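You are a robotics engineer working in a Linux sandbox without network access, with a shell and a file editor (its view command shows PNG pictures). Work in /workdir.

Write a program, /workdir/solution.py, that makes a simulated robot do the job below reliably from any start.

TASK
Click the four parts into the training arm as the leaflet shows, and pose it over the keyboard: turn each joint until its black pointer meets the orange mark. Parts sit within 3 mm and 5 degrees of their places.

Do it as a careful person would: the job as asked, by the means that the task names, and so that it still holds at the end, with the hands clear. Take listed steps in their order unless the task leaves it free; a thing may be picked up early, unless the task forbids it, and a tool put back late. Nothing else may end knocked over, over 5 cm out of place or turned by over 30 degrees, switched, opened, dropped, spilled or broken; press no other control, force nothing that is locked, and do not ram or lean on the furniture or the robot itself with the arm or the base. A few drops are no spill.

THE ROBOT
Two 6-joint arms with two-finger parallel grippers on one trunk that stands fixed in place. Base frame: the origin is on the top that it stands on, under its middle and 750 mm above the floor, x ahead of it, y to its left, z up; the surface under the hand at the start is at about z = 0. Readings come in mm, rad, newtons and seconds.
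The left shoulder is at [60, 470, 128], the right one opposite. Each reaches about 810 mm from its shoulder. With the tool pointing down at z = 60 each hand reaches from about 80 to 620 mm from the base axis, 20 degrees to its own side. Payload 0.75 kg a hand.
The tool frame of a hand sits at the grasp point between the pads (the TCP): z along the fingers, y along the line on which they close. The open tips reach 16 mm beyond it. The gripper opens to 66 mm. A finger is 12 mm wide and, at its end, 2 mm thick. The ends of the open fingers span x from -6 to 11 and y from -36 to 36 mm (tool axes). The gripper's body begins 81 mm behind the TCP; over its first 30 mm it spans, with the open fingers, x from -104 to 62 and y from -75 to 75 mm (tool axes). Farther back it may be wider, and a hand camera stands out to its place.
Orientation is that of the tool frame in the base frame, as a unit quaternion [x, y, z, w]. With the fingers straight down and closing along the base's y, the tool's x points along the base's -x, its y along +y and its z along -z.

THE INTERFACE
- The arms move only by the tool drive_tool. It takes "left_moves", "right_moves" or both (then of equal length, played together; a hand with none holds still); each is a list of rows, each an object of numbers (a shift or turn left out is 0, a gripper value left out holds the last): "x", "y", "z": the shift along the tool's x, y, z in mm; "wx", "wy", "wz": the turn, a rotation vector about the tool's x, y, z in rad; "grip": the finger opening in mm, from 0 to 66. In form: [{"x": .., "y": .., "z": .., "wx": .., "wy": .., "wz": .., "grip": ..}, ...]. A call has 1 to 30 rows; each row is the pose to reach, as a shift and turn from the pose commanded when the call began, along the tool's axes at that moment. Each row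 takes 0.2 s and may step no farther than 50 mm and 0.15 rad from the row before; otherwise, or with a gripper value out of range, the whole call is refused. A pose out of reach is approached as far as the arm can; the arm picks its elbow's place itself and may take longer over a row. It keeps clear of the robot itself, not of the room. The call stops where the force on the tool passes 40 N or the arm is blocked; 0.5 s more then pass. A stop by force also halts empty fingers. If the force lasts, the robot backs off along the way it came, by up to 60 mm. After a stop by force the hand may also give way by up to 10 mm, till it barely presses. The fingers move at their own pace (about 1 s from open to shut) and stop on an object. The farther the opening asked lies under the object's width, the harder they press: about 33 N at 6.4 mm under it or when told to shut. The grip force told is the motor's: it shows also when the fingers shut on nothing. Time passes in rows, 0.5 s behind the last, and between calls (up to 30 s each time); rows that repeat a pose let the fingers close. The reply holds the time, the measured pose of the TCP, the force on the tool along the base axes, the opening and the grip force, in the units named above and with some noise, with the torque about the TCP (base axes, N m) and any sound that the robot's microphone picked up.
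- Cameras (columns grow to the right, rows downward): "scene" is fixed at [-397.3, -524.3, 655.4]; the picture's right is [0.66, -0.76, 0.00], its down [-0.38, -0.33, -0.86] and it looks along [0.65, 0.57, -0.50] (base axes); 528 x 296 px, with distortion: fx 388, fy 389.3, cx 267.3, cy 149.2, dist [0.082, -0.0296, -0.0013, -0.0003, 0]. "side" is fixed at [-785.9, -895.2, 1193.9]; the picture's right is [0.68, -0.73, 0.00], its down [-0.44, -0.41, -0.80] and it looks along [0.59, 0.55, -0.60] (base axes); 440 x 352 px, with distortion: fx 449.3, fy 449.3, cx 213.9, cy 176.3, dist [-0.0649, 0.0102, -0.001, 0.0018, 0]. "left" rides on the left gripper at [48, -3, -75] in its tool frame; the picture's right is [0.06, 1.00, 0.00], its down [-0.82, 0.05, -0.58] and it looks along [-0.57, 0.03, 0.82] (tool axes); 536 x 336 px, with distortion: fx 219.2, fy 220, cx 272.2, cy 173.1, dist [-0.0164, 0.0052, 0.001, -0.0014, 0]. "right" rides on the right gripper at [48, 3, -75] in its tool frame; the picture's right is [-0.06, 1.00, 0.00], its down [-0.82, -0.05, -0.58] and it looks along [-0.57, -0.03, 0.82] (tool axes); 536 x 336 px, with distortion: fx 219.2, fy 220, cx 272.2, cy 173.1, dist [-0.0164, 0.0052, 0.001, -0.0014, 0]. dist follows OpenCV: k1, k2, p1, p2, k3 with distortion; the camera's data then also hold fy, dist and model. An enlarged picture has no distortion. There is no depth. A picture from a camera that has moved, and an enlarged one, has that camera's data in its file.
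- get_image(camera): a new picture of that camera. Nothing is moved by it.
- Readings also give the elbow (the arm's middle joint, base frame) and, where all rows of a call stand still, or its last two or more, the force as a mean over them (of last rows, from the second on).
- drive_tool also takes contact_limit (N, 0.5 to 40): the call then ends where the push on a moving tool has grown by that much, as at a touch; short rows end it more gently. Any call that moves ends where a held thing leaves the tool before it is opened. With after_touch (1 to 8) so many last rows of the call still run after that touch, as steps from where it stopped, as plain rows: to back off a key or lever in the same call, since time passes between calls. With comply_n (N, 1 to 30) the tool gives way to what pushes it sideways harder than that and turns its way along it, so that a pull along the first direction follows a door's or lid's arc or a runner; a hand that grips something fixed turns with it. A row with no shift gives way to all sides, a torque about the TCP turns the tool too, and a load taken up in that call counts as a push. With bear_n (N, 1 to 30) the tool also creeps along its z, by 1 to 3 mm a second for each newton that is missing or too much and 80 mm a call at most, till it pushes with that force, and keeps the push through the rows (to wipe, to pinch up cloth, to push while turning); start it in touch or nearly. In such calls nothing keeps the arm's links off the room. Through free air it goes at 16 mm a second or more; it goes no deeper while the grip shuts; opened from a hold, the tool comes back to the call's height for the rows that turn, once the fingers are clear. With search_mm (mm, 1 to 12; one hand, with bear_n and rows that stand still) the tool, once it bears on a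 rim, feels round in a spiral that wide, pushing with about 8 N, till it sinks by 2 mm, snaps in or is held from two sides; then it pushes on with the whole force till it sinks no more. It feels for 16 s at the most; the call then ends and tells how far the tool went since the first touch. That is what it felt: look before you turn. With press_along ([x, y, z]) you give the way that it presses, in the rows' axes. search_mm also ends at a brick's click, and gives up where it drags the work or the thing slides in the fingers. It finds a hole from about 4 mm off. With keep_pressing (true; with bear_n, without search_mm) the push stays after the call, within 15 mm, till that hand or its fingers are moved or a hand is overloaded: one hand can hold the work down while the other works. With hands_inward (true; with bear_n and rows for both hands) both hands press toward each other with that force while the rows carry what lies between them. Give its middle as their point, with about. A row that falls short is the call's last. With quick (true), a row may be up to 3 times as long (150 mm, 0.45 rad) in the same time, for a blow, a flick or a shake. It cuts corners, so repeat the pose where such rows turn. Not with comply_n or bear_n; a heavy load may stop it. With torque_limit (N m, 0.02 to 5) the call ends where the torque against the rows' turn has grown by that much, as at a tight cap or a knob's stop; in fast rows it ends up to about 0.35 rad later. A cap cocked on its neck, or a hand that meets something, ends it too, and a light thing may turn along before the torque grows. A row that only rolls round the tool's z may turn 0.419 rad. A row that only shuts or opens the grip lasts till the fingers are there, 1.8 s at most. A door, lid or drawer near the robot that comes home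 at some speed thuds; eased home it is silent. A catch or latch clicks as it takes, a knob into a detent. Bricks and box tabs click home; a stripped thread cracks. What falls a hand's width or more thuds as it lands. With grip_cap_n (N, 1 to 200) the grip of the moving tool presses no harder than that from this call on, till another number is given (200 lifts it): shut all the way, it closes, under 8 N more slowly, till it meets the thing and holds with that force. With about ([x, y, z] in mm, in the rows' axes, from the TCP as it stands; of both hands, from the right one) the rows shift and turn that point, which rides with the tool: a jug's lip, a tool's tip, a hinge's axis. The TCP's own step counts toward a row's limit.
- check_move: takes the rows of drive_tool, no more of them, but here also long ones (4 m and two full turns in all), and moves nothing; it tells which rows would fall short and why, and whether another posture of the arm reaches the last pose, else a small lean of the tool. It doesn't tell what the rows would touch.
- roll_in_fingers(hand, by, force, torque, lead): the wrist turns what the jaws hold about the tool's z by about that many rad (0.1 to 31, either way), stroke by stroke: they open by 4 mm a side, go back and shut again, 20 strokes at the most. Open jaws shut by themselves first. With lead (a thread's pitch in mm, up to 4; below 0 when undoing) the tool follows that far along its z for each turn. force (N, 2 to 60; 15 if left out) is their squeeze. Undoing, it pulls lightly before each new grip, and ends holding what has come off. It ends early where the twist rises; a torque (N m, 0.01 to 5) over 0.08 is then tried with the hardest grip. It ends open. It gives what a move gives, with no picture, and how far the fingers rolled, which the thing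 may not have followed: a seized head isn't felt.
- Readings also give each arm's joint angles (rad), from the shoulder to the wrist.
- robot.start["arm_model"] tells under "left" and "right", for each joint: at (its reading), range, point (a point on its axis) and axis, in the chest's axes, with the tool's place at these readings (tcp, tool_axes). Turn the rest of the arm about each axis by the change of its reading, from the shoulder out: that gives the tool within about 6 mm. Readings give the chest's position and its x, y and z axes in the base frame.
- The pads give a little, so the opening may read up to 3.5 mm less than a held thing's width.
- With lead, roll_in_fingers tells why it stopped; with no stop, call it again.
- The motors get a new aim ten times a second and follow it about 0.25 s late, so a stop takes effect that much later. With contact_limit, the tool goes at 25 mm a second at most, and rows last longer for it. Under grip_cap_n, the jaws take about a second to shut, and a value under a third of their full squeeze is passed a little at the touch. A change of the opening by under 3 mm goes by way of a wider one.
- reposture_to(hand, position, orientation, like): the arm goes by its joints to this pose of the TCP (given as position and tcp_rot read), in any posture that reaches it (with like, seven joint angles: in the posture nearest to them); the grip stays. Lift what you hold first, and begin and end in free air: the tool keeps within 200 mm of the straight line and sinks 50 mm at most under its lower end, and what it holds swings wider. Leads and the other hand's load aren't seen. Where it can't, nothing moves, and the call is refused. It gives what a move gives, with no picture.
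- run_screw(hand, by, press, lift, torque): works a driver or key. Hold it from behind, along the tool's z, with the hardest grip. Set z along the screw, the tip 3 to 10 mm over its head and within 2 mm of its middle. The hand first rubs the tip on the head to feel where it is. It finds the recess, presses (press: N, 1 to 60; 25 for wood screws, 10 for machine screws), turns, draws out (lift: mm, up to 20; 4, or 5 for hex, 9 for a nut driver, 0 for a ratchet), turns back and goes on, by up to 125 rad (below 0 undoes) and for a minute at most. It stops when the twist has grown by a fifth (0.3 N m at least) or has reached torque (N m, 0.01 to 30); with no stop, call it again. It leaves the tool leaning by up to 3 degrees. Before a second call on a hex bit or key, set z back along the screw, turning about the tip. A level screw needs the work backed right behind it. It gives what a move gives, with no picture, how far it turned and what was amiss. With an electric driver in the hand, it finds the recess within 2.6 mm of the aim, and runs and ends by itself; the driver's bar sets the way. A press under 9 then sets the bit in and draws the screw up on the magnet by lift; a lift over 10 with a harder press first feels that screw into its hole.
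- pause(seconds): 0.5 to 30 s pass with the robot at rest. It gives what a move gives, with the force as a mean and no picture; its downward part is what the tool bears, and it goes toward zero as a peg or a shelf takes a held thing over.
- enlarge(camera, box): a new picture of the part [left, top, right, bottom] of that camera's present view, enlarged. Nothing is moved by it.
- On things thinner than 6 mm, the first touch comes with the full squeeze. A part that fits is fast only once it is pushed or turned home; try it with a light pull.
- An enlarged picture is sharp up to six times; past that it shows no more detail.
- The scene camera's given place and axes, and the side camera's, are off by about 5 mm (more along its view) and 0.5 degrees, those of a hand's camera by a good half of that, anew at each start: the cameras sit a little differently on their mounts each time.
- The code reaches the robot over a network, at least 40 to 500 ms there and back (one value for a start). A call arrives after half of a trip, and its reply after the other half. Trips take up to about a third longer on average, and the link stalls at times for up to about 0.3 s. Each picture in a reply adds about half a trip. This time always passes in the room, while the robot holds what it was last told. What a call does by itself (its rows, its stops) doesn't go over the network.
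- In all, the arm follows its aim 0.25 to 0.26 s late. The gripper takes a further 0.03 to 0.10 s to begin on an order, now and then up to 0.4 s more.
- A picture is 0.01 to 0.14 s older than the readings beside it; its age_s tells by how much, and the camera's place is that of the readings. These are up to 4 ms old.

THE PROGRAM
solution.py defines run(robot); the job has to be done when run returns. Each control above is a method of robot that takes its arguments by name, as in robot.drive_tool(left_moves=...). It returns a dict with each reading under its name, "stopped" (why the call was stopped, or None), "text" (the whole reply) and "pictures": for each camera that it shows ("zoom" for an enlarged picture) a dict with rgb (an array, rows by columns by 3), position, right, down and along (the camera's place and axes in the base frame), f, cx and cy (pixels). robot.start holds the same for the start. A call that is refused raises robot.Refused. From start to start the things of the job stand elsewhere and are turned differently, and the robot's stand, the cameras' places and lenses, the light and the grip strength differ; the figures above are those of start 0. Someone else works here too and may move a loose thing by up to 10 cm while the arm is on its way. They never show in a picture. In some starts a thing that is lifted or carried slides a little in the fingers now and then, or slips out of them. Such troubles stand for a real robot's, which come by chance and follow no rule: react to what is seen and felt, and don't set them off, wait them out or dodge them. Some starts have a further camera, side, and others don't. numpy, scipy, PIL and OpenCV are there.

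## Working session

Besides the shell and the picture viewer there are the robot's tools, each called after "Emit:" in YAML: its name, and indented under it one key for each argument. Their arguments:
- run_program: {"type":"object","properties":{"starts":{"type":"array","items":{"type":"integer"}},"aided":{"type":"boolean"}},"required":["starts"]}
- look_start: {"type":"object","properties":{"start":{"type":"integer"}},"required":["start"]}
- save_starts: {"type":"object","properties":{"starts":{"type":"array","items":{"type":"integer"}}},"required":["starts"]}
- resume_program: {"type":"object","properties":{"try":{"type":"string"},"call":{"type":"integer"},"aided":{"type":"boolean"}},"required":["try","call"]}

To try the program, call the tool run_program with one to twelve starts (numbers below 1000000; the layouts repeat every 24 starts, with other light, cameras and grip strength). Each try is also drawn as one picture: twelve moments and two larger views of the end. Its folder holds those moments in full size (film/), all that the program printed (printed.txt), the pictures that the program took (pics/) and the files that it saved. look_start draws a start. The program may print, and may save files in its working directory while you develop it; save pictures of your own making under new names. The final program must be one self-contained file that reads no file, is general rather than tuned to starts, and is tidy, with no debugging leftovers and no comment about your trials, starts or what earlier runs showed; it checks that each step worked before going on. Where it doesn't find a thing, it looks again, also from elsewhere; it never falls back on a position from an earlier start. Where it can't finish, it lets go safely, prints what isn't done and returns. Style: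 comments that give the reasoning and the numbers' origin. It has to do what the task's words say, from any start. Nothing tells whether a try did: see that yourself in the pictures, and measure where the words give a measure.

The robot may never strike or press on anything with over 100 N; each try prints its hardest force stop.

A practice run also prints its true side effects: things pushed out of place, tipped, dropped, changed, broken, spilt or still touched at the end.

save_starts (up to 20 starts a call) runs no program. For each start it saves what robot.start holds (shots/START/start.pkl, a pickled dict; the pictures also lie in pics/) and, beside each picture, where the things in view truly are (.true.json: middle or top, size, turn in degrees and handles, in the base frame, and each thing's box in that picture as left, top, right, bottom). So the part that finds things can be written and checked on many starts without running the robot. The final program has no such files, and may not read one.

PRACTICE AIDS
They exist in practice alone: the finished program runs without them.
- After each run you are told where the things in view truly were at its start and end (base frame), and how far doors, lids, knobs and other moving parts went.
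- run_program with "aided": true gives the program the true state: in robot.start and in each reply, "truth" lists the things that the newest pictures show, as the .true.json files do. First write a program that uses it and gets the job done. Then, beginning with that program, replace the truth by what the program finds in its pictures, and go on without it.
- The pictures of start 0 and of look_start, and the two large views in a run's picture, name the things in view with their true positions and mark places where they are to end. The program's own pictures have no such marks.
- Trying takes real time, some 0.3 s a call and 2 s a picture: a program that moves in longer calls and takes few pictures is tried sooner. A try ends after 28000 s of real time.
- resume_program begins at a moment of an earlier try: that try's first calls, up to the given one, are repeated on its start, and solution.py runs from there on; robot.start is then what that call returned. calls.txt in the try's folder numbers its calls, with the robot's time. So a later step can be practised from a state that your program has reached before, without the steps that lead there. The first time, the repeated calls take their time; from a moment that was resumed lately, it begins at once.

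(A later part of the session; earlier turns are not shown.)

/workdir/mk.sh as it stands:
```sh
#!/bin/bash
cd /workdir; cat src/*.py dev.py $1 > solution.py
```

Emit:
run_program:
  starts: [3000,3001,3002,3003,3004,3005,3006,3007,3008,3009,3010,3011]
  aided: false

```text
start 3000: the program ran to its end; ended at 834 s after 376 calls; force stops 0; side effects: none; picture: runs/067_start3000/film.png
truly, at the start (base frame, mm): battery pack middle [152.0, -51.0, 18.0], turned -7.0 degrees; radio receiver middle [282.0, 144.0, 25.0], turned 177.0 degrees; signal lamp middle [366.0, 90.0, 16.0], turned 40.0 degrees; stylus middle [307.0, 53.0, 63.0], turned 2.0 degrees; left mouse button middle [322.0, -44.0, 23.0], slid to -0.0 (shut 0.0, open 1.0); scroll wheel middle [325.0, -59.0, 22.0], turned to -0.0 degrees (shut 0.0, open 360.0); right mouse button middle [318.0, -73.0, 23.0], slid to -0.0 (shut 0.0, open 1.0); mouse middle [295.0, -55.0, 18.0], turned -98.0 degrees; usb stick middle [372.0, -192.0, 154.0], turned -177.0 degrees; arm kit rack middle [207.0, 50.0, 40.0], turned 2.0 degrees; training arm shoulder middle [192.0, 210.0, 196.0], turned to 0.0 degrees (shut -30.0, open 75.0); eject button middle [388.0, -222.0, 255.0], slid to -0.0 (shut 0.0, open 1.0); training arm wrist middle [192.0, 348.0, 145.0], turned to -45.0 degrees (shut -75.0, open 75.0); left control key middle [460.0, 406.0, 20.0], slid to -0.0 (shut 0.0, open 4.0); left system key middle [460.0, 380.0, 20.0], slid to -0.0 (shut 0.0, open 4.0); keypad point key middle [469.0, 21.0, 20.0], slid to -0.0 (shut 0.0, open 4.0)
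truly, at the end (base frame, mm): battery pack middle [120.0, 246.0, 32.0], turned 90.0 degrees; radio receiver middle [120.0, 168.0, 39.0], turned 90.0 degrees; signal lamp middle [465.0, 284.0, 147.0], turned 16.0 degrees; stylus middle [492.0, 291.0, 124.0], turned 113.0 degrees; training arm wrist middle [464.0, 284.0, 131.0], turned to -15.0 degrees (shut -75.0, open 75.0); training arm elbow middle [385.0, 262.0, 140.0], turned to -44.7 degrees (shut -75.0, open 45.0); training arm shoulder middle [273.0, 232.0, 148.0], turned to 60.3 degrees (shut -30.0, open 75.0); training arm leaflet middle [265.0, -285.0, 115.0], turned -90.0 degrees; left alt key middle [461.0, 356.0, 20.0], slid to -0.0 (shut 0.0, open 4.0); letter x key middle [480.0, 350.0, 22.0], slid to -0.0 (shut 0.0, open 4.0); letter c key middle [481.0, 331.0, 22.0], slid to -0.0 (shut 0.0, open 4.0); letter z key middle [480.0, 369.0, 22.0], slid to -0.0 (shut 0.0, open 4.0); left system key middle [460.0, 380.0, 20.0], slid to -0.0 (shut 0.0, open 4.0); letter d key middle [499.0, 340.0, 23.0], slid to -0.0 (shut 0.0, open 4.0); letter s key middle [499.0, 360.0, 23.0], slid to -0.0 (shut 0.0, open 4.0); letter v key middle [481.0, 311.0, 22.0], slid to -0.0 (shut 0.0, open 4.0)
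truly, parts that move: left mouse button slides from 0 (shut) to 1 (open) mm: -0 at the start, -0 to -0 on the way, -0 at the end; scroll wheel turns from 0 (shut) to 360 (open) degrees: -0 at the start, -0 to -0 on the way, -0 at the end; right mouse button slides from 0 (shut) to 1 (open) mm: -0 at the start, -0 to -0 on the way, -0 at the end; training arm shoulder turns from -30 (shut) to 75 (open) degrees: 0 at the start, 0 to 60.3 on the way, 60.3 at the end; eject button slides from 0 (shut) to 1 (open) mm: -0 at the start, -0 to -0 on the way, -0 at the end; training arm wrist turns from -75 (shut) to 75 (open) degrees: -45 at the start, -45.4 to -15 on the way, -15 at the end; left control key slides from 0 (shut) to 4 (open) mm: -0 at the start, -0 to -0 on the way, -0 at the end; left system key slides from 0 (shut) to 4 (open) mm: -0 at the start, -0 to -0 on the way, -0 at the end
Done.

start 3001: the program ran to its end; ended at 1019 s after 448 calls; force stops 1, the hardest at 44 N; side effects: none; picture: runs/067_start3001/film.png
truly, at the start (base frame, mm): battery pack middle [85.0, 19.0, 18.0], turned 80.0 degrees; radio receiver middle [311.0, 175.0, 25.0], turned 167.0 degrees; signal lamp middle [261.0, 154.0, 16.0], turned -104.0 degrees; stylus middle [306.0, 90.0, 63.0], turned 1.0 degrees; training arm elbow middle [192.0, 326.0, 163.0], turned to 45.0 degrees (shut -75.0, open 45.0); training arm wrist middle [192.0, 398.0, 132.0], turned to -37.0 degrees (shut -75.0, open 75.0); training arm shoulder middle [192.0, 264.0, 196.0], turned to 2.5 degrees (shut -30.0, open 75.0); twenty-four volt fan middle [425.0, -430.0, 13.0], turned -71.0 degrees; twenty-four volt fan rotor middle [425.0, -430.0, 11.0], turned to -0.0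 degrees (shut 0.0, open 360.0); left alt key middle [461.0, 406.0, 20.0], slid to -0.0 (shut 0.0, open 4.0); left system key middle [460.0, 430.0, 20.0], slid to -0.0 (shut 0.0, open 4.0); left control key middle [460.0, 456.0, 20.0], slid to -0.0 (shut 0.0, open 4.0); letter z key middle [480.0, 419.0, 22.0], slid to -0.0 (shut 0.0, open 4.0); letter x key middle [480.0, 400.0, 22.0], slid to -0.0 (shut 0.0, open 4.0); left shift key middle [479.0, 450.0, 22.0], slid to -0.0 (shut 0.0, open 4.0); letter c key middle [480.0, 381.0, 22.0], slid to -0.0 (shut 0.0, open 4.0)
truly, at the end (base frame, mm): battery pack middle [120.0, 296.0, 32.0], turned -89.0 degrees; radio receiver middle [120.0, 218.0, 39.0], turned 90.0 degrees; signal lamp middle [465.0, 332.0, 146.0], turned -163.0 degrees; stylus middle [492.0, 339.0, 123.0], turned -77.0 degrees; training arm wrist middle [464.0, 332.0, 130.0], turned to -14.9 degrees (shut -75.0, open 75.0); training arm elbow middle [385.0, 311.0, 139.0], turned to -44.6 degrees (shut -75.0, open 45.0); training arm shoulder middle [273.0, 281.0, 147.0], turned to 60.5 degrees (shut -30.0, open 75.0); twenty-four volt fan middle [425.0, -430.0, 13.0], turned -71.0 degrees; twenty-four volt fan rotor middle [425.0, -430.0, 11.0], turned to -0.0 degrees (shut 0.0, open 360.0); left alt key middle [461.0, 406.0, 20.0], slid to -0.0 (shut 0.0, open 4.0); letter x key middle [480.0, 400.0, 22.0], slid to -0.0 (shut 0.0, open 4.0); letter c key middle [480.0, 381.0, 22.0], slid to -0.0 (shut 0.0, open 4.0); letter z key middle [480.0, 419.0, 22.0], slid to -0.0 (shut 0.0, open 4.0); monitor screen middle [697.0, 301.0, 215.0], turned to 10.4 degrees (shut -5.0, open 22.0); left system key middle [460.0, 430.0, 20.0], slid to -0.0 (shut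 0.0, open 4.0); letter d key middle [499.0, 391.0, 23.0], slid to -0.0 (shut 0.0, open 4.0)
truly, parts that move: training arm elbow turns from -75 (shut) to 45 (open) degrees: 45 at the start, -45.1 to 45 on the way, -44.6 at the end; training arm wrist turns from -75 (shut) to 75 (open) degrees: -37 at the start, -37.7 to -14.9 on the way, -14.9 at the end; training arm shoulder turns from -30 (shut) to 75 (open) degrees: 2.5 at the start, 2 to 60.8 on the way, 60.5 at the end; twenty-four volt fan rotor turns from 0 (shut) to 360 (open) degrees: -0 at the start, -0 to -0 on the way, -0 at the end; left alt key slides from 0 (shut) to 4 (open) mm: -0 at the start, -0 to -0 on the way, -0 at the end; left system key slides from 0 (shut) to 4 (open) mm: -0 at the start, -0 to -0 on the way, -0 at the end; left control key slides from 0 (shut) to 4 (open) mm: -0 at the start, -0 to -0 on the way, -0 at the end; letter z key slides from 0 (shut) to 4 (open) mm: -0 at the start, -0 to -0 on the way, -0 at the end
Done.

start 3002: the program ran to its end; ended at 1017 s after 436 calls; force stops 0; side effects: none; picture: runs/067_start3002/film.png
truly, at the start (base frame, mm): battery pack middle [109.0, -31.0, 18.0], turned 110.0 degrees; radio receiver middle [359.0, 228.0, 25.0], turned -42.0 degrees; signal lamp middle [347.0, 166.0, 16.0], turned 80.0 degrees; stylus middle [330.0, 55.0, 63.0], turned 0.0 degrees; training arm elbow middle [192.0, 274.0, 166.0], turned to 45.0 degrees (shut -75.0, open 45.0); training arm wrist middle [192.0, 348.0, 145.0], turned to -45.0 degrees (shut -75.0, open 75.0); training arm shoulder middle [192.0, 210.0, 196.0], turned to 0.0 degrees (shut -30.0, open 75.0); twenty-four volt fan middle [425.0, -480.0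, 13.0], turned -71.0 degrees; twenty-four volt fan rotor middle [425.0, -480.0, 11.0], turned to -0.0 degrees (shut 0.0, open 360.0); usb stick middle [330.0, -441.0, 8.0], turned -22.0 degrees; marker pen middle [505.0, -395.0, 9.0], turned 14.0 degrees; twelve volt fan middle [398.0, -610.0, 13.0], turned -94.0 degrees; twelve volt fan rotor middle [398.0, -610.0, 11.0], turned to -0.0 degrees (shut 0.0, open 360.0); blank disc middle [275.0, -550.0, 10.0], turned -90.0 degrees; twenty-four volt fan plug middle [529.0, -421.0, 5.0], turned -71.0 degrees; twenty-four volt fan lead middle [533.0, -466.0, 3.0]
truly, at the end (base frame, mm): battery pack middle [120.0, 246.0, 32.0], turned -90.0 degrees; radio receiver middle [120.0, 168.0, 39.0], turned -91.0 degrees; signal lamp middle [466.0, 283.0, 142.0], turned 15.0 degrees; stylus middle [492.0, 290.0, 119.0], turned 4.0 degrees; training arm shoulder middle [273.0, 232.0, 147.0], turned to 61.0 degrees (shut -30.0, open 75.0); training arm elbow middle [385.0, 262.0, 137.0], turned to -44.4 degrees (shut -75.0, open 45.0); twenty-four volt fan middle [425.0, -480.0, 13.0], turned -71.0 degrees; twenty-four volt fan rotor middle [425.0, -480.0, 11.0], turned to -0.0 degrees (shut 0.0, open 360.0); usb stick middle [330.0, -441.0, 8.0], turned -22.0 degrees; marker pen middle [505.0, -395.0, 9.0], turned 14.0 degrees; twelve volt fan middle [398.0, -610.0, 13.0], turned -94.0 degrees; twelve volt fan rotor middle [398.0, -610.0, 11.0], turned to -0.0 degrees (shut 0.0, open 360.0); blank disc middle [275.0, -550.0, 10.0], turned -90.0 degrees; training arm wrist middle [464.0, 283.0, 127.0], turned to -14.8 degrees (shut -75.0, open 75.0); twenty-four volt fan plug middle [529.0, -421.0, 5.0], turned -71.0 degrees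; twenty-four volt fan lead middle [533.0, -466.0, 3.0]
truly, parts that move: training arm elbow turns from -75 (shut) to 45 (open) degrees: 45 at the start, -44.8 to 45 on the way, -44.4 at the end; training arm wrist turns from -75 (shut) to 75 (open) degrees: -45 at the start, -45.5 to -14.8 on the way, -14.8 at the end; training arm shoulder turns from -30 (shut) to 75 (open) degrees: 0 at the start, 0 to 61 on the way, 61 at the end; twenty-four volt fan rotor turns from 0 (shut) to 360 (open) degrees: -0 at the start, -0 to -0 on the way, -0 at the end; twelve volt fan rotor turns from 0 (shut) to 360 (open) degrees: -0 at the start, -0 to -0 on the way, -0 at the end; training arm turret turns from -45 (shut) to 135 (open) degrees: 90 at the start, 14.4 to 90.2 on the way, 14.9 at the end; right arrow key slides from 0 (shut) to 4 (open) mm: -0 at the start, -0 to -0 on the way, -0 at the end; right control key slides from 0 (shut) to 4 (open) mm: -0 at the start, -0 to -0 on the way, -0 at the end
Done.

start 3003: the program ran to its end; ended at 936 s after 483 calls; force stops 0; side effects: none; picture: runs/067_start3003/film.png
truly, at the start (base frame, mm): battery pack middle [154.0, -9.0, 25.0], turned 2.0 degrees; radio receiver middle [321.0, 142.0, 25.0], turned 67.0 degrees; signal lamp middle [203.0, -105.0, 16.0], turned -101.0 degrees; stylus middle [336.0, -2.0, 63.0], turned 2.0 degrees; training arm elbow middle [192.0, 224.0, 166.0], turned to 45.0 degrees (shut -75.0, open 45.0); training arm shoulder middle [192.0, 160.0, 196.0], turned to 0.0 degrees (shut -30.0, open 75.0); training arm wrist middle [192.0, 298.0, 145.0], turned to -45.0 degrees (shut -75.0, open 75.0); left mouse button middle [322.0, -94.0, 23.0], slid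 to -0.0 (shut 0.0, open 1.0); scroll wheel middle [325.0, -109.0, 22.0], turned to -0.0 degrees (shut 0.0, open 360.0); right mouse button middle [318.0, -123.0, 23.0], slid to -0.0 (shut 0.0, open 1.0); mouse middle [295.0, -105.0, 18.0], turned -98.0 degrees; arm kit rack middle [236.0, -6.0, 40.0], turned 2.0 degrees; training arm turret middle [192.0, 160.0, 68.0], turned to 90.0 degrees (shut -45.0, open 135.0); disc tray middle [451.0, -264.0, 262.0], slid to 0.0 (shut 0.0, open 130.0); space key middle [462.0, 240.0, 20.0], slid to -0.0 (shut 0.0, open 4.0); left alt key middle [461.0, 306.0, 20.0], slid to -0.0 (shut 0.0, open 4.0)
truly, at the end (base frame, mm): battery pack middle [120.0, 196.0, 32.0], turned -90.0 degrees; radio receiver middle [120.0, 118.0, 39.0], turned -91.0 degrees; signal lamp middle [465.0, 233.0, 137.0], turned 15.0 degrees; stylus middle [491.0, 240.0, 112.0], turned 96.0 degrees; training arm leaflet middle [265.0, -335.0, 115.0], turned -90.0 degrees; eject button middle [388.0, -272.0, 255.0], slid to -0.0 (shut 0.0, open 1.0); disc tray middle [451.0, -264.0, 262.0], slid to 0.0 (shut 0.0, open 130.0); training arm shoulder middle [273.0, 182.0, 146.0], turned to 61.3 degrees (shut -30.0, open 75.0); usb stick middle [330.0, -491.0, 8.0], turned -22.0 degrees; training arm elbow middle [385.0, 212.0, 134.0], turned to -42.9 degrees (shut -75.0, open 45.0); blank disc middle [275.0, -600.0, 10.0], turned -90.0 degrees; disc holder middle [275.0, -600.0, 10.0], turned -90.0 degrees; training arm wrist middle [463.0, 233.0, 121.0], turned to -14.9 degrees (shut -75.0, open 75.0); training arm turret middle [192.0, 160.0, 68.0], turned to 15.0 degrees (shut -45.0, open 135.0); twenty-four volt fan middle [425.0, -530.0, 13.0], turned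 -71.0 degrees; twenty-four volt fan rotor middle [425.0, -530.0, 11.0], turned to -0.0 degrees (shut 0.0, open 360.0)
truly, parts that move: training arm elbow turns from -75 (shut) to 45 (open) degrees: 45 at the start, -45.2 to 45 on the way, -42.9 at the end; training arm shoulder turns from -30 (shut) to 75 (open) degrees: 0 at the start, 0 to 61.3 on the way, 61.3 at the end; training arm wrist turns from -75 (shut) to 75 (open) degrees: -45 at the start, -45.3 to -14.8 on the way, -14.9 at the end; left mouse button slides from 0 (shut) to 1 (open) mm: -0 at the start, -0 to -0 on the way, -0 at the end; scroll wheel turns from 0 (shut) to 360 (open) degrees: -0 at the start, -0 to -0 on the way, -0 at the end; right mouse button slides from 0 (shut) to 1 (open) mm: -0 at the start, -0 to -0 on the way, -0 at the end; training arm turret turns from -45 (shut) to 135 (open) degrees: 90 at the start, 14.8 to 90 on the way, 15 at the end; disc tray slides from 0 (shut) to 130 (open) mm: 0 at the start, 0 to 0 on the way, 0 at the end
Done.

start 3004: the program ran to its end; ended at 846 s after 426 calls; force stops 0; side effects: none; picture: runs/067_start3004/film.png
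truly, at the start (base frame, mm): battery pack middle [191.0, -65.0, 18.0], turned -166.0 degrees; radio receiver middle [386.0, 176.0, 25.0], turned -140.0 degrees; signal lamp middle [279.0, 171.0, 16.0], turned -91.0 degrees; stylus middle [326.0, 38.0, 63.0], turned -4.0 degrees; left mouse button middle [322.0, -44.0, 23.0], slid to -0.0 (shut 0.0, open 1.0); scroll wheel middle [325.0, -59.0, 22.0], turned to -0.0 degrees (shut 0.0, open 360.0); training arm wrist middle [192.0, 348.0, 145.0], turned to -45.0 degrees (shut -75.0, open 75.0); right mouse button middle [318.0, -73.0, 23.0], slid to -0.0 (shut 0.0, open 1.0); mouse middle [295.0, -55.0, 18.0], turned -98.0 degrees; arm kit rack middle [226.0, 45.0, 40.0], turned -4.0 degrees; training arm shoulder middle [192.0, 210.0, 196.0], turned to 0.0 degrees (shut -30.0, open 75.0); left control key middle [460.0, 406.0, 20.0], slid to -0.0 (shut 0.0, open 4.0); left system key middle [460.0, 380.0, 20.0], slid to -0.0 (shut 0.0, open 4.0); training arm elbow middle [192.0, 274.0, 166.0], turned to 45.0 degrees (shut -75.0, open 45.0); left alt key middle [461.0, 356.0, 20.0], slid to -0.0 (shut 0.0, open 4.0); left shift key middle [479.0, 400.0, 22.0], slid to -0.0 (shut 0.0, open 4.0)
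truly, at the end (base frame, mm): battery pack middle [120.0, 246.0, 32.0], turned -90.0 degrees; radio receiver middle [120.0, 168.0, 39.0], turned -91.0 degrees; signal lamp middle [465.0, 283.0, 143.0], turned -165.0 degrees; stylus middle [492.0, 290.0, 120.0], turned 25.0 degrees; training arm shoulder middle [273.0, 232.0, 147.0], turned to 60.8 degrees (shut -30.0, open 75.0); training arm elbow middle [385.0, 262.0, 138.0], turned to -44.3 degrees (shut -75.0, open 45.0); training arm wrist middle [464.0, 283.0, 128.0], turned to -14.8 degrees (shut -75.0, open 75.0); training arm turret middle [192.0, 210.0, 68.0], turned to 15.0 degrees (shut -45.0, open 135.0); training arm leaflet middle [265.0, -285.0, 115.0], turned -90.0 degrees; eject button middle [388.0, -222.0, 255.0], slid to -0.0 (shut 0.0, open 1.0); training arm middle [170.0, 210.0, 13.0], turned -90.0 degrees; space key middle [462.0, 290.0, 20.0], slid to -0.0 (shut 0.0, open 4.0); right alt key middle [464.0, 223.0, 20.0], slid to -0.0 (shut 0.0, open 4.0); right system key middle [465.0, 199.0, 20.0], slid to -0.0 (shut 0.0, open 4.0); usb stick middle [330.0, -441.0, 8.0], turned -22.0 degrees; letter b key middle [481.0, 292.0, 22.0], slid to -0.0 (shut 0.0, open 4.0)
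truly, parts that move: left mouse button slides from 0 (shut) to 1 (open) mm: -0 at the start, -0 to -0 on the way, -0 at the end; scroll wheel turns from 0 (shut) to 360 (open) degrees: -0 at the start, -0 to -0 on the way, -0 at the end; training arm wrist turns from -75 (shut) to 75 (open) degrees: -45 at the start, -45.4 to -14.8 on the way, -14.8 at the end; right mouse button slides from 0 (shut) to 1 (open) mm: -0 at the start, -0 to -0 on the way, -0 at the end; training arm shoulder turns from -30 (shut) to 75 (open) degrees: 0 at the start, 0 to 60.8 on the way, 60.8 at the end; left control key slides from 0 (shut) to 4 (open) mm: -0 at the start, -0 to -0 on the way, -0 at the end; left system key slides from 0 (shut) to 4 (open) mm: -0 at the start, -0 to -0 on the way, -0 at the end; training arm elbow turns from -75 (shut) to 45 (open) degrees: 45 at the start, -44.9 to 45 on the way, -44.3 at the end
Done.

start 3005: the program ran to its end; ended at 1118 s after 463 calls; force stops 0; side effects: none; picture: runs/067_start3005/film.png
truly, at the start (base frame, mm): battery pack middle [158.0, 72.0, 25.0], turned -5.0 degrees; radio receiver middle [198.0, -23.0, 25.0], turned 128.0 degrees; signal lamp middle [389.0, -41.0, 16.0], turned 128.0 degrees; stylus middle [340.0, 57.0, 63.0], turned -5.0 degrees; usb stick middle [372.0, -192.0, 154.0], turned -177.0 degrees; training arm shoulder middle [192.0, 210.0, 196.0], turned to 0.0 degrees (shut -30.0, open 75.0); eject button middle [388.0, -222.0, 255.0], slid to -0.0 (shut 0.0, open 1.0); computer power button middle [387.0, -197.0, 317.0], slid to -0.0 (shut 0.0, open 1.0); training arm elbow middle [192.0, 274.0, 166.0], turned to 45.0 degrees (shut -75.0, open 45.0); disc tray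 middle [451.0, -214.0, 262.0], slid to 0.0 (shut 0.0, open 130.0); right mouse button middle [318.0, -73.0, 23.0], slid to -0.0 (shut 0.0, open 1.0); scroll wheel middle [325.0, -59.0, 22.0], turned to -0.0 degrees (shut 0.0, open 360.0); left mouse button middle [322.0, -44.0, 23.0], slid to -0.0 (shut 0.0, open 1.0); mouse middle [295.0, -55.0, 18.0], turned -98.0 degrees; training arm wrist middle [192.0, 348.0, 145.0], turned to -45.0 degrees (shut -75.0, open 75.0); training arm turret middle [192.0, 210.0, 68.0], turned to 90.0 degrees (shut -45.0, open 135.0)
truly, at the end (base frame, mm): battery pack middle [120.0, 246.0, 33.0], turned -90.0 degrees; radio receiver middle [120.0, 168.0, 39.0], turned -90.0 degrees; signal lamp middle [465.0, 283.0, 145.0], turned 15.0 degrees; stylus middle [492.0, 290.0, 122.0], turned -170.0 degrees; training arm leaflet middle [265.0, -285.0, 115.0], turned -90.0 degrees; eject button middle [388.0, -223.0, 255.0], slid to -0.0 (shut 0.0, open 1.0); computer power button middle [387.0, -198.0, 317.0], slid to -0.0 (shut 0.0, open 1.0); training arm shoulder middle [273.0, 232.0, 147.0], turned to 60.6 degrees (shut -30.0, open 75.0); usb stick middle [330.0, -441.0, 8.0], turned -22.0 degrees; disc tray middle [450.0, -215.0, 262.0], slid to 0.0 (shut 0.0, open 130.0); blank disc middle [275.0, -550.0, 10.0], turned -90.0 degrees; training arm elbow middle [385.0, 262.0, 139.0], turned to -44.4 degrees (shut -75.0, open 45.0); disc holder middle [275.0, -550.0, 10.0], turned -90.0 degrees; training arm wrist middle [464.0, 283.0, 129.0], turned to -14.8 degrees (shut -75.0, open 75.0); twenty-four volt fan middle [425.0, -480.0, 13.0], turned -71.0 degrees; insulating tape middle [265.0, -655.0, 10.0], turned -90.0 degrees
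truly, parts that move: training arm shoulder turns from -30 (shut) to 75 (open) degrees: 0 at the start, 0 to 60.6 on the way, 60.6 at the end; eject button slides from 0 (shut) to 1 (open) mm: -0 at the start, -0 to -0 on the way, -0 at the end; computer power button slides from 0 (shut) to 1 (open) mm: -0 at the start, -0 to -0 on the way, -0 at the end; training arm elbow turns from -75 (shut) to 45 (open) degrees: 45 at the start, -44.6 to 45 on the way, -44.4 at the end; disc tray slides from 0 (shut) to 130 (open) mm: 0 at the start, 0 to 0 on the way, 0 at the end; right mouse button slides from 0 (shut) to 1 (open) mm: -0 at the start, -0 to -0 on the way, -0 at the end; scroll wheel turns from 0 (shut) to 360 (open) degrees: -0 at the start, -0 to -0 on the way, -0 at the end; left mouse button slides from 0 (shut) to 1 (open) mm: -0 at the start, -0 to -0 on the way, -0 at the end
Done.

start 3006: the program ran to its end; ended at 1016 s after 483 calls; force stops 0; side effects: none; picture: runs/067_start3006/film.png
truly, at the start (base frame, mm): battery pack middle [114.0, -48.0, 18.0], turned -50.0 degrees; radio receiver middle [386.0, 34.0, 25.0], turned -119.0 degrees; signal lamp middle [335.0, 118.0, 16.0], turned -100.0 degrees; stylus middle [320.0, 43.0, 63.0], turned -1.0 degrees; usb stick middle [372.0, -192.0, 154.0], turned -177.0 degrees; training arm shoulder middle [192.0, 210.0, 196.0], turned to 0.0 degrees (shut -30.0, open 75.0); left mouse button middle [322.0, -44.0, 23.0], slid to -0.0 (shut 0.0, open 1.0); training arm elbow middle [192.0, 274.0, 166.0], turned to 45.0 degrees (shut -75.0, open 45.0); scroll wheel middle [325.0, -59.0, 22.0], turned to -0.0 degrees (shut 0.0, open 360.0); right mouse button middle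 [318.0, -73.0, 23.0], slid to -0.0 (shut 0.0, open 1.0); disc tray middle [451.0, -214.0, 262.0], slid to 0.0 (shut 0.0, open 130.0); mouse middle [295.0, -55.0, 18.0], turned -98.0 degrees; training arm wrist middle [192.0, 348.0, 145.0], turned to -45.0 degrees (shut -75.0, open 75.0); keypad point key middle [469.0, 21.0, 20.0], slid to -0.0 (shut 0.0, open 4.0); keypad enter key middle [479.0, 2.0, 21.0], slid to -0.0 (shut 0.0, open 4.0); keypad zero key middle [468.0, 49.0, 20.0], slid to -0.0 (shut 0.0, open 4.0)
truly, at the end (base frame, mm): battery pack middle [120.0, 249.0, 32.0], turned 89.0 degrees; radio receiver middle [119.0, 170.0, 39.0], turned 89.0 degrees; signal lamp middle [466.0, 281.0, 145.0], turned -166.0 degrees; stylus middle [492.0, 288.0, 122.0], turned -163.0 degrees; training arm leaflet middle [265.0, -285.0, 115.0], turned -90.0 degrees; usb stick middle [372.0, -192.0, 154.0], turned -177.0 degrees; training arm shoulder middle [273.0, 232.0, 147.0], turned to 60.5 degrees (shut -30.0, open 75.0); usb stick middle [330.0, -441.0, 8.0], turned -22.0 degrees; disc tray middle [451.0, -214.0, 262.0], slid to 0.0 (shut 0.0, open 130.0); blank disc middle [275.0, -550.0, 10.0], turned -90.0 degrees; training arm elbow middle [385.0, 260.0, 139.0], turned to -44.4 degrees (shut -75.0, open 45.0); disc holder middle [275.0, -550.0, 10.0], turned -90.0 degrees; training arm wrist middle [465.0, 281.0, 129.0], turned to -14.9 degrees (shut -75.0, open 75.0); twenty-four volt fan middle [425.0, -480.0, 13.0], turned -71.0 degrees; twenty-four volt fan rotor middle [425.0, -480.0, 11.0], turned to -0.0 degrees (shut 0.0, open 360.0); insulating tape middle [265.0, -655.0, 10.0], turned -90.0 degrees
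truly, parts that move: training arm shoulder turns from -30 (shut) to 75 (open) degrees: 0 at the start, 0 to 60.5 on the way, 60.5 at the end; left mouse button slides from 0 (shut) to 1 (open) mm: -0 at the start, -0 to -0 on the way, -0 at the end; training arm elbow turns from -75 (shut) to 45 (open) degrees: 45 at the start, -44.7 to 45 on the way, -44.4 at the end; scroll wheel turns from 0 (shut) to 360 (open) degrees: -0 at the start, -0 to -0 on the way, -0 at the end; right mouse button slides from 0 (shut) to 1 (open) mm: -0 at the start, -0 to -0 on the way, -0 at the end; disc tray slides from 0 (shut) to 130 (open) mm: 0 at the start, 0 to 0 on the way, 0 at the end; training arm wrist turns from -75 (shut) to 75 (open) degrees: -45 at the start, -45.1 to -14.9 on the way, -14.9 at the end; keypad point key slides from 0 (shut) to 4 (open) mm: -0 at the start, -0 to -0 on the way, -0 at the end
Done.

start 3007: the program ran to its end; ended at 916 s after 436 calls; force stops 0; side effects: none; picture: runs/067_start3007/film.png
truly, at the start (base frame, mm): battery pack middle [92.0, 23.0, 18.0], turned -26.0 degrees; radio receiver middle [348.0, 179.0, 25.0], turned -24.0 degrees; signal lamp middle [385.0, 72.0, 16.0], turned -36.0 degrees; stylus middle [330.0, 105.0, 63.0], turned 0.0 degrees; training arm shoulder middle [192.0, 264.0, 196.0], turned to 2.5 degrees (shut -30.0, open 75.0); training arm elbow middle [192.0, 326.0, 163.0], turned to 45.0 degrees (shut -75.0, open 45.0); twenty-four volt fan middle [425.0, -430.0, 13.0], turned -71.0 degrees; twenty-four volt fan rotor middle [425.0, -430.0, 11.0], turned to -0.0 degrees (shut 0.0, open 360.0); twelve volt fan middle [398.0, -560.0, 13.0], turned -94.0 degrees; twelve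 volt fan rotor middle [398.0, -560.0, 11.0], turned to -0.0 degrees (shut 0.0, open 360.0); usb stick middle [330.0, -391.0, 8.0], turned -22.0 degrees; blank disc middle [275.0, -500.0, 10.0], turned -90.0 degrees; disc holder middle [275.0, -500.0, 10.0], turned -90.0 degrees; training arm wrist middle [192.0, 399.0, 133.0], turned to -38.4 degrees (shut -75.0, open 75.0); twelve volt fan plug middle [517.0, -546.0, 5.0], turned -94.0 degrees; usb stick middle [278.0, -370.0, 8.0], turned -114.0 degrees
truly, at the end (base frame, mm): battery pack middle [120.0, 296.0, 32.0], turned 90.0 degrees; radio receiver middle [120.0, 218.0, 39.0], turned -90.0 degrees; signal lamp middle [465.0, 333.0, 137.0], turned 15.0 degrees; stylus middle [490.0, 340.0, 113.0], turned -65.0 degrees; training arm wrist middle [463.0, 332.0, 121.0], turned to -14.9 degrees (shut -75.0, open 75.0); twenty-four volt fan middle [425.0, -430.0, 13.0], turned -71.0 degrees; training arm elbow middle [385.0, 311.0, 134.0], turned to -42.6 degrees (shut -75.0, open 45.0); twenty-four volt fan rotor middle [425.0, -430.0, 11.0], turned to -0.0 degrees (shut 0.0, open 360.0); twelve volt fan middle [398.0, -560.0, 13.0], turned -94.0 degrees; twelve volt fan rotor middle [398.0, -560.0, 11.0], turned to -0.0 degrees (shut 0.0, open 360.0); usb stick middle [330.0, -391.0, 8.0], turned -22.0 degrees; blank disc middle [275.0, -500.0, 10.0], turned -90.0 degrees; disc holder middle [275.0, -500.0, 10.0], turned -90.0 degrees; twelve volt fan plug middle [517.0, -546.0, 5.0], turned -94.0 degrees; usb stick middle [278.0, -370.0, 8.0], turned -114.0 degrees; twenty-four volt fan lead middle [533.0, -416.0, 3.0]
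truly, parts that move: training arm shoulder turns from -30 (shut) to 75 (open) degrees: 2.5 at the start, 2.3 to 61 on the way, 61 at the end; training arm elbow turns from -75 (shut) to 45 (open) degrees: 45 at the start, -45.2 to 45 on the way, -42.6 at the end; twenty-four volt fan rotor turns from 0 (shut) to 360 (open) degrees: -0 at the start, -0 to -0 on the way, -0 at the end; twelve volt fan rotor turns from 0 (shut) to 360 (open) degrees: -0 at the start, -0 to -0 on the way, -0 at the end; training arm wrist turns from -75 (shut) to 75 (open) degrees: -38.4 at the start, -43.4 to -14.8 on the way, -14.9 at the end; training arm turret turns from -45 (shut) to 135 (open) degrees: 90.1 at the start, 14.3 to 90.4 on the way, 15.1 at the end; keypad zero key slides from 0 (shut) to 4 (open) mm: -0 at the start, -0 to -0 on the way, -0 at the end; right arrow key slides from 0 (shut) to 4 (open) mm: -0 at the start, -0 to -0 on the way, -0 at the end
Done.

start 3008: the program ran to its end; ended at 1091 s after 500 calls; force stops 0; side effects: none; picture: runs/067_start3008/film.png
truly, at the start (base frame, mm): battery pack middle [119.0, -82.0, 18.0], turned -171.0 degrees; radio receiver middle [378.0, 101.0, 25.0], turned -152.0 degrees; signal lamp middle [283.0, 99.0, 16.0], turned 115.0 degrees; stylus middle [305.0, 28.0, 63.0], turned 2.0 degrees; training arm elbow middle [192.0, 224.0, 166.0], turned to 45.0 degrees (shut -75.0, open 45.0); training arm shoulder middle [192.0, 160.0, 196.0], turned to 0.0 degrees (shut -30.0, open 75.0); training arm wrist middle [192.0, 298.0, 145.0], turned to -45.0 degrees (shut -75.0, open 75.0); eject button middle [388.0, -272.0, 255.0], slid to -0.0 (shut 0.0, open 1.0); left mouse button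 middle [322.0, -94.0, 23.0], slid to -0.0 (shut 0.0, open 1.0); scroll wheel middle [325.0, -109.0, 22.0], turned to -0.0 degrees (shut 0.0, open 360.0); right mouse button middle [318.0, -123.0, 23.0], slid to -0.0 (shut 0.0, open 1.0); mouse middle [295.0, -105.0, 18.0], turned -98.0 degrees; disc tray middle [451.0, -264.0, 262.0], slid to 0.0 (shut 0.0, open 130.0); training arm turret middle [192.0, 160.0, 68.0], turned to 90.0 degrees (shut -45.0, open 135.0); space key middle [462.0, 240.0, 20.0], slid to -0.0 (shut 0.0, open 4.0); arm kit rack middle [205.0, 24.0, 40.0], turned 2.0 degrees
truly, at the end (base frame, mm): battery pack middle [120.0, 196.0, 33.0], turned 90.0 degrees; radio receiver middle [120.0, 118.0, 39.0], turned 90.0 degrees; signal lamp middle [465.0, 233.0, 147.0], turned 15.0 degrees; stylus middle [492.0, 240.0, 124.0], turned 24.0 degrees; training arm wrist middle [464.0, 233.0, 131.0], turned to -15.0 degrees (shut -75.0, open 75.0); training arm elbow middle [385.0, 212.0, 140.0], turned to -44.7 degrees (shut -75.0, open 45.0); training arm leaflet middle [265.0, -335.0, 115.0], turned -90.0 degrees; training arm shoulder middle [273.0, 182.0, 147.0], turned to 60.4 degrees (shut -30.0, open 75.0); eject button middle [388.0, -272.0, 255.0], slid to -0.0 (shut 0.0, open 1.0); left alt key middle [461.0, 306.0, 20.0], slid to -0.0 (shut 0.0, open 4.0); letter x key middle [480.0, 300.0, 22.0], slid to -0.0 (shut 0.0, open 4.0); letter z key middle [480.0, 319.0, 22.0], slid to -0.0 (shut 0.0, open 4.0); letter c key middle [480.0, 281.0, 22.0], slid to -0.0 (shut 0.0, open 4.0); left system key middle [460.0, 330.0, 20.0], slid to -0.0 (shut 0.0, open 4.0); letter s key middle [499.0, 310.0, 23.0], slid to -0.0 (shut 0.0, open 4.0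); letter d key middle [499.0, 290.0, 23.0], slid to -0.0 (shut 0.0, open 4.0)
truly, parts that move: training arm elbow turns from -75 (shut) to 45 (open) degrees: 45 at the start, -45.3 to 45 on the way, -44.7 at the end; training arm shoulder turns from -30 (shut) to 75 (open) degrees: 0 at the start, 0 to 60.5 on the way, 60.4 at the end; training arm wrist turns from -75 (shut) to 75 (open) degrees: -45 at the start, -45.6 to -15 on the way, -15 at the end; eject button slides from 0 (shut) to 1 (open) mm: -0 at the start, -0 to -0 on the way, -0 at the end; left mouse button slides from 0 (shut) to 1 (open) mm: -0 at the start, -0 to -0 on the way, -0 at the end; scroll wheel turns from 0 (shut) to 360 (open) degrees: -0 at the start, -0 to -0 on the way, -0 at the end; right mouse button slides from 0 (shut) to 1 (open) mm: -0 at the start, -0 to -0 on the way, -0 at the end; disc tray slides from 0 (shut) to 130 (open) mm: 0 at the start, 0 to 0 on the way, 0 at the end
Done.

start 3009: the program ran to its end; ended at 1023 s after 467 calls; force stops 0; side effects: none; picture: runs/067_start3009/film.png
truly, at the start (base frame, mm): battery pack middle [57.0, 116.0, 18.0], turned -76.0 degrees; radio receiver middle [293.0, 245.0, 25.0], turned -126.0 degrees; signal lamp middle [350.0, 245.0, 16.0], turned -1.0 degrees; stylus middle [334.0, 122.0, 63.0], turned -2.0 degrees; training arm elbow middle [192.0, 326.0, 163.0], turned to 45.0 degrees (shut -75.0, open 45.0); training arm shoulder middle [192.0, 264.0, 196.0], turned to 2.5 degrees (shut -30.0, open 75.0); training arm wrist middle [192.0, 399.0, 134.0], turned to -39.2 degrees (shut -75.0, open 75.0); training arm turret middle [192.0, 260.0, 68.0], turned to 90.2 degrees (shut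 -45.0, open 135.0); twenty-four volt fan middle [425.0, -430.0, 13.0], turned -71.0 degrees; twenty-four volt fan rotor middle [425.0, -430.0, 11.0], turned to -0.0 degrees (shut 0.0, open 360.0); twelve volt fan middle [398.0, -560.0, 13.0], turned -94.0 degrees; twelve volt fan rotor middle [398.0, -560.0, 11.0], turned to -0.0 degrees (shut 0.0, open 360.0); usb stick middle [330.0, -391.0, 8.0], turned -22.0 degrees; blank disc middle [275.0, -500.0, 10.0], turned -90.0 degrees; disc holder middle [275.0, -500.0, 10.0], turned -90.0 degrees; twelve volt fan plug middle [517.0, -546.0, 5.0], turned -94.0 degrees
truly, at the end (base frame, mm): battery pack middle [120.0, 296.0, 32.0], turned 89.0 degrees; radio receiver middle [120.0, 218.0, 39.0], turned 90.0 degrees; signal lamp middle [466.0, 331.0, 146.0], turned 14.0 degrees; stylus middle [492.0, 338.0, 123.0], turned 6.0 degrees; training arm wrist middle [464.0, 331.0, 130.0], turned to -14.8 degrees (shut -75.0, open 75.0); training arm elbow middle [385.0, 310.0, 139.0], turned to -44.6 degrees (shut -75.0, open 45.0); training arm shoulder middle [273.0, 281.0, 147.0], turned to 60.5 degrees (shut -30.0, open 75.0); twenty-four volt fan middle [425.0, -430.0, 13.0], turned -71.0 degrees; twenty-four volt fan rotor middle [425.0, -430.0, 11.0], turned to -0.0 degrees (shut 0.0, open 360.0); twelve volt fan middle [398.0, -560.0, 13.0], turned -94.0 degrees; twelve volt fan rotor middle [398.0, -560.0, 11.0], turned to -0.0 degrees (shut 0.0, open 360.0); usb stick middle [330.0, -391.0, 8.0], turned -22.0 degrees; left alt key middle [461.0, 406.0, 20.0], slid to -0.0 (shut 0.0, open 4.0); letter x key middle [480.0, 400.0, 22.0], slid to -0.0 (shut 0.0, open 4.0); letter c key middle [480.0, 381.0, 22.0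], slid to -0.0 (shut 0.0, open 4.0); letter z key middle [480.0, 419.0, 22.0], slid to -0.0 (shut 0.0, open 4.0)
truly, parts that move: training arm elbow turns from -75 (shut) to 45 (open) degrees: 45 at the start, -45 to 45 on the way, -44.6 at the end; training arm shoulder turns from -30 (shut) to 75 (open) degrees: 2.5 at the start, 1.9 to 60.7 on the way, 60.5 at the end; training arm wrist turns from -75 (shut) to 75 (open) degrees: -39.2 at the start, -44.8 to -14.6 on the way, -14.8 at the end; training arm turret turns from -45 (shut) to 135 (open) degrees: 90.2 at the start, 14.6 to 90.3 on the way, 14.8 at the end; twenty-four volt fan rotor turns from 0 (shut) to 360 (open) degrees: -0 at the start, -0 to -0 on the way, -0 at the end; twelve volt fan rotor turns from 0 (shut) to 360 (open) degrees: -0 at the start, -0 to -0 on the way, -0 at the end; left mouse button slides from 0 (shut) to 1 (open) mm: -0 at the start, -0 to -0 on the way, -0 at the end; right control key slides from 0 (shut) to 4 (open) mm: -0 at the start, -0 to -0 on the way, -0 at the end
Done.

start 3010: the program ran to its end; ended at 818 s after 367 calls; force stops 0; side effects: none; picture: runs/067_start3010/film.png
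truly, at the start (base frame, mm): battery pack middle [67.0, -70.0, 18.0], turned 112.0 degrees; radio receiver middle [303.0, 183.0, 25.0], turned 33.0 degrees; signal lamp middle [383.0, 19.0, 16.0], turned 159.0 degrees; stylus middle [297.0, 50.0, 63.0], turned 4.0 degrees; usb stick middle [372.0, -191.0, 154.0], turned -178.0 degrees; training arm shoulder middle [192.0, 210.0, 196.0], turned to 0.0 degrees (shut -30.0, open 75.0); training arm elbow middle [192.0, 274.0, 166.0], turned to 45.0 degrees (shut -75.0, open 45.0); left mouse button middle [322.0, -44.0, 23.0], slid to -0.0 (shut 0.0, open 1.0); scroll wheel middle [325.0, -59.0, 22.0], turned to -0.0 degrees (shut 0.0, open 360.0); right mouse button middle [318.0, -73.0, 23.0], slid to -0.0 (shut 0.0, open 1.0); disc tray middle [450.0, -214.0, 262.0], slid to 0.0 (shut 0.0, open 130.0); training arm wrist middle [192.0, 348.0, 145.0], turned to -45.0 degrees (shut -75.0, open 75.0); mouse middle [295.0, -55.0, 18.0], turned -98.0 degrees; training arm turret middle [192.0, 210.0, 68.0], turned to 90.0 degrees (shut -45.0, open 135.0); keypad enter key middle [479.0, 2.0, 21.0], slid to -0.0 (shut 0.0, open 4.0); keypad point key middle [469.0, 21.0, 20.0], slid to -0.0 (shut 0.0, open 4.0)
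truly, at the end (base frame, mm): battery pack middle [120.0, 246.0, 32.0], turned -90.0 degrees; radio receiver middle [120.0, 168.0, 39.0], turned -91.0 degrees; signal lamp middle [466.0, 282.0, 145.0], turned -165.0 degrees; stylus middle [492.0, 289.0, 122.0], turned 25.0 degrees; training arm wrist middle [464.0, 282.0, 129.0], turned to -14.8 degrees (shut -75.0, open 75.0); training arm elbow middle [385.0, 261.0, 139.0], turned to -44.6 degrees (shut -75.0, open 45.0); training arm shoulder middle [273.0, 231.0, 147.0], turned to 60.6 degrees (shut -30.0, open 75.0); training arm leaflet middle [265.0, -285.0, 115.0], turned -90.0 degrees; left alt key middle [461.0, 356.0, 20.0], slid to -0.0 (shut 0.0, open 4.0); letter x key middle [480.0, 350.0, 22.0], slid to -0.0 (shut 0.0, open 4.0); letter c key middle [481.0, 331.0, 22.0], slid to -0.0 (shut 0.0, open 4.0); letter z key middle [480.0, 369.0, 22.0], slid to -0.0 (shut 0.0, open 4.0); left system key middle [460.0, 380.0, 20.0], slid to -0.0 (shut 0.0, open 4.0); letter d key middle [499.0, 340.0, 23.0], slid to -0.0 (shut 0.0, open 4.0); letter s key middle [499.0, 360.0, 23.0], slid to -0.0 (shut 0.0, open 4.0); letter v key middle [481.0, 311.0, 22.0], slid to -0.0 (shut 0.0, open 4.0)
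truly, parts that move: training arm shoulder turns from -30 (shut) to 75 (open) degrees: 0 at the start, 0 to 60.6 on the way, 60.6 at the end; training arm elbow turns from -75 (shut) to 45 (open) degrees: 45 at the start, -45 to 45 on the way, -44.6 at the end; left mouse button slides from 0 (shut) to 1 (open) mm: -0 at the start, -0 to -0 on the way, -0 at the end; scroll wheel turns from 0 (shut) to 360 (open) degrees: -0 at the start, -0 to -0 on the way, -0 at the end; right mouse button slides from 0 (shut) to 1 (open) mm: -0 at the start, -0 to -0 on the way, -0 at the end; disc tray slides from 0 (shut) to 130 (open) mm: 0 at the start, 0 to 0 on the way, 0 at the end; training arm wrist turns from -75 (shut) to 75 (open) degrees: -45 at the start, -45.5 to -14.8 on the way, -14.8 at the end; training arm turret turns from -45 (shut) to 135 (open) degrees: 90 at the start, 14.8 to 90.7 on the way, 14.8 at the end
Done.

start 3011: the simulator could not run this start; take another
```

```bash
cd /workdir; cp -r src src_067; ls runs/067_start3001 | head; head -12 runs/067_start3001/calls.txt | cut -c1-250; grep -n -i "stop" runs/067_start300*/calls.txt | cut -c1-260 | grep -v "sank and bears" | head -20
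```

```text
calls.txt
film
film.png
pics
printed.txt
solution.py
1 0.2 s get_image
2 0.8 s get_image
3 2.8 s drive_tool
4 8.2 s drive_tool
5 10.8 s drive_tool
6 11.2 s enlarge
7 17.4 s drive_tool
8 20.6 s drive_tool
9 21.0 s enlarge
10 25.2 s drive_tool
11 25.6 s enlarge
12 32.3 s drive_tool
```

View /workdir/runs/067_start3001/film.png

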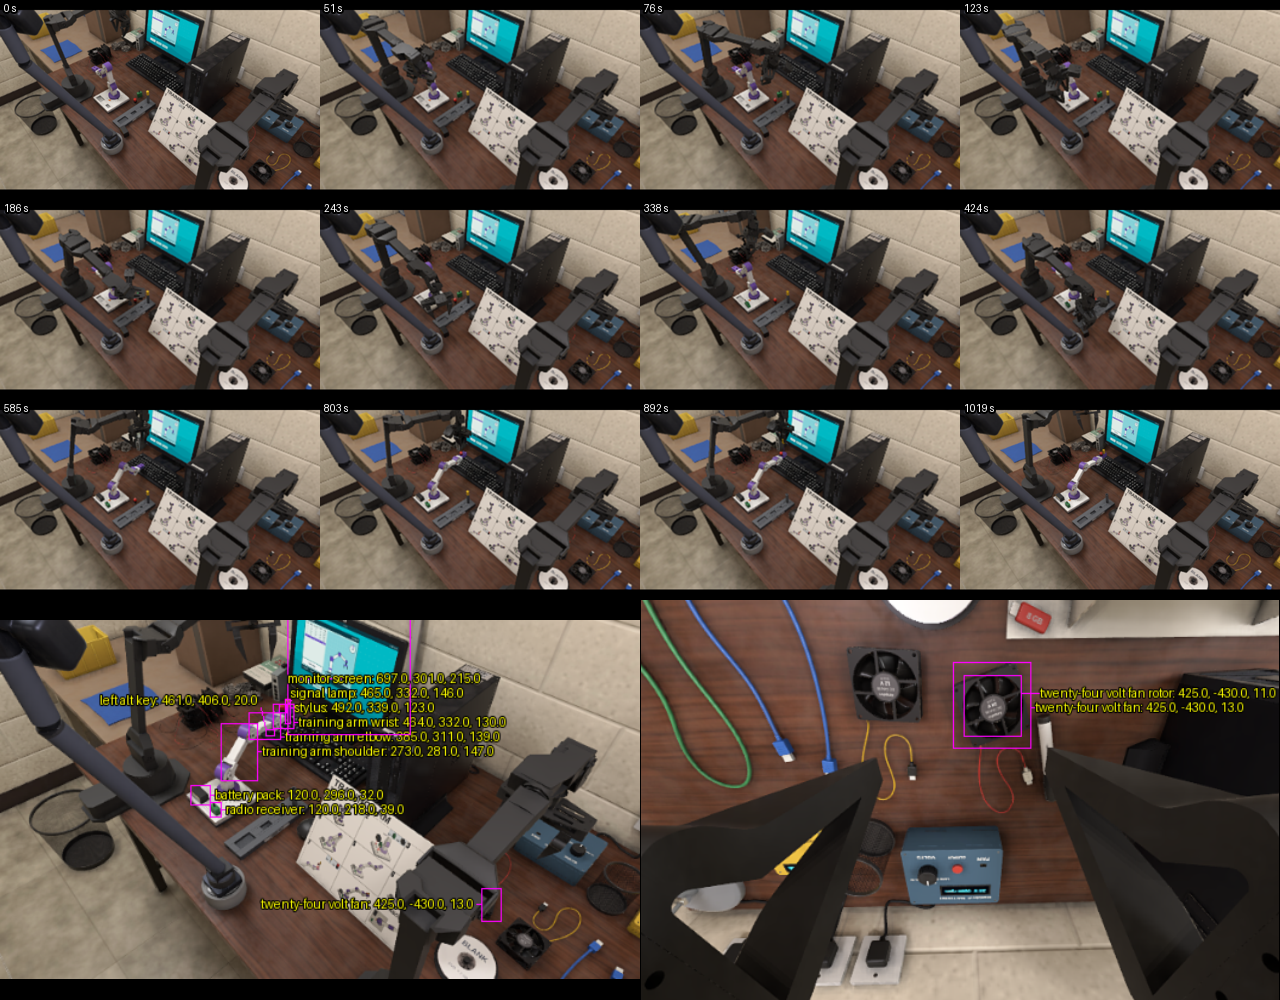

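```bash
cd /workdir; cp solution.py final_067.py; ./mk.sh; python3 -c "import ast;ast.parse(open('solution.py').read())"; ls runs/067_start3001/pics | head -5; ls runs/067_start3001/pics | wc -l
```

```text
000_left.json
000_left.png
000_right.json
000_right.png
000_scene.json
210
```

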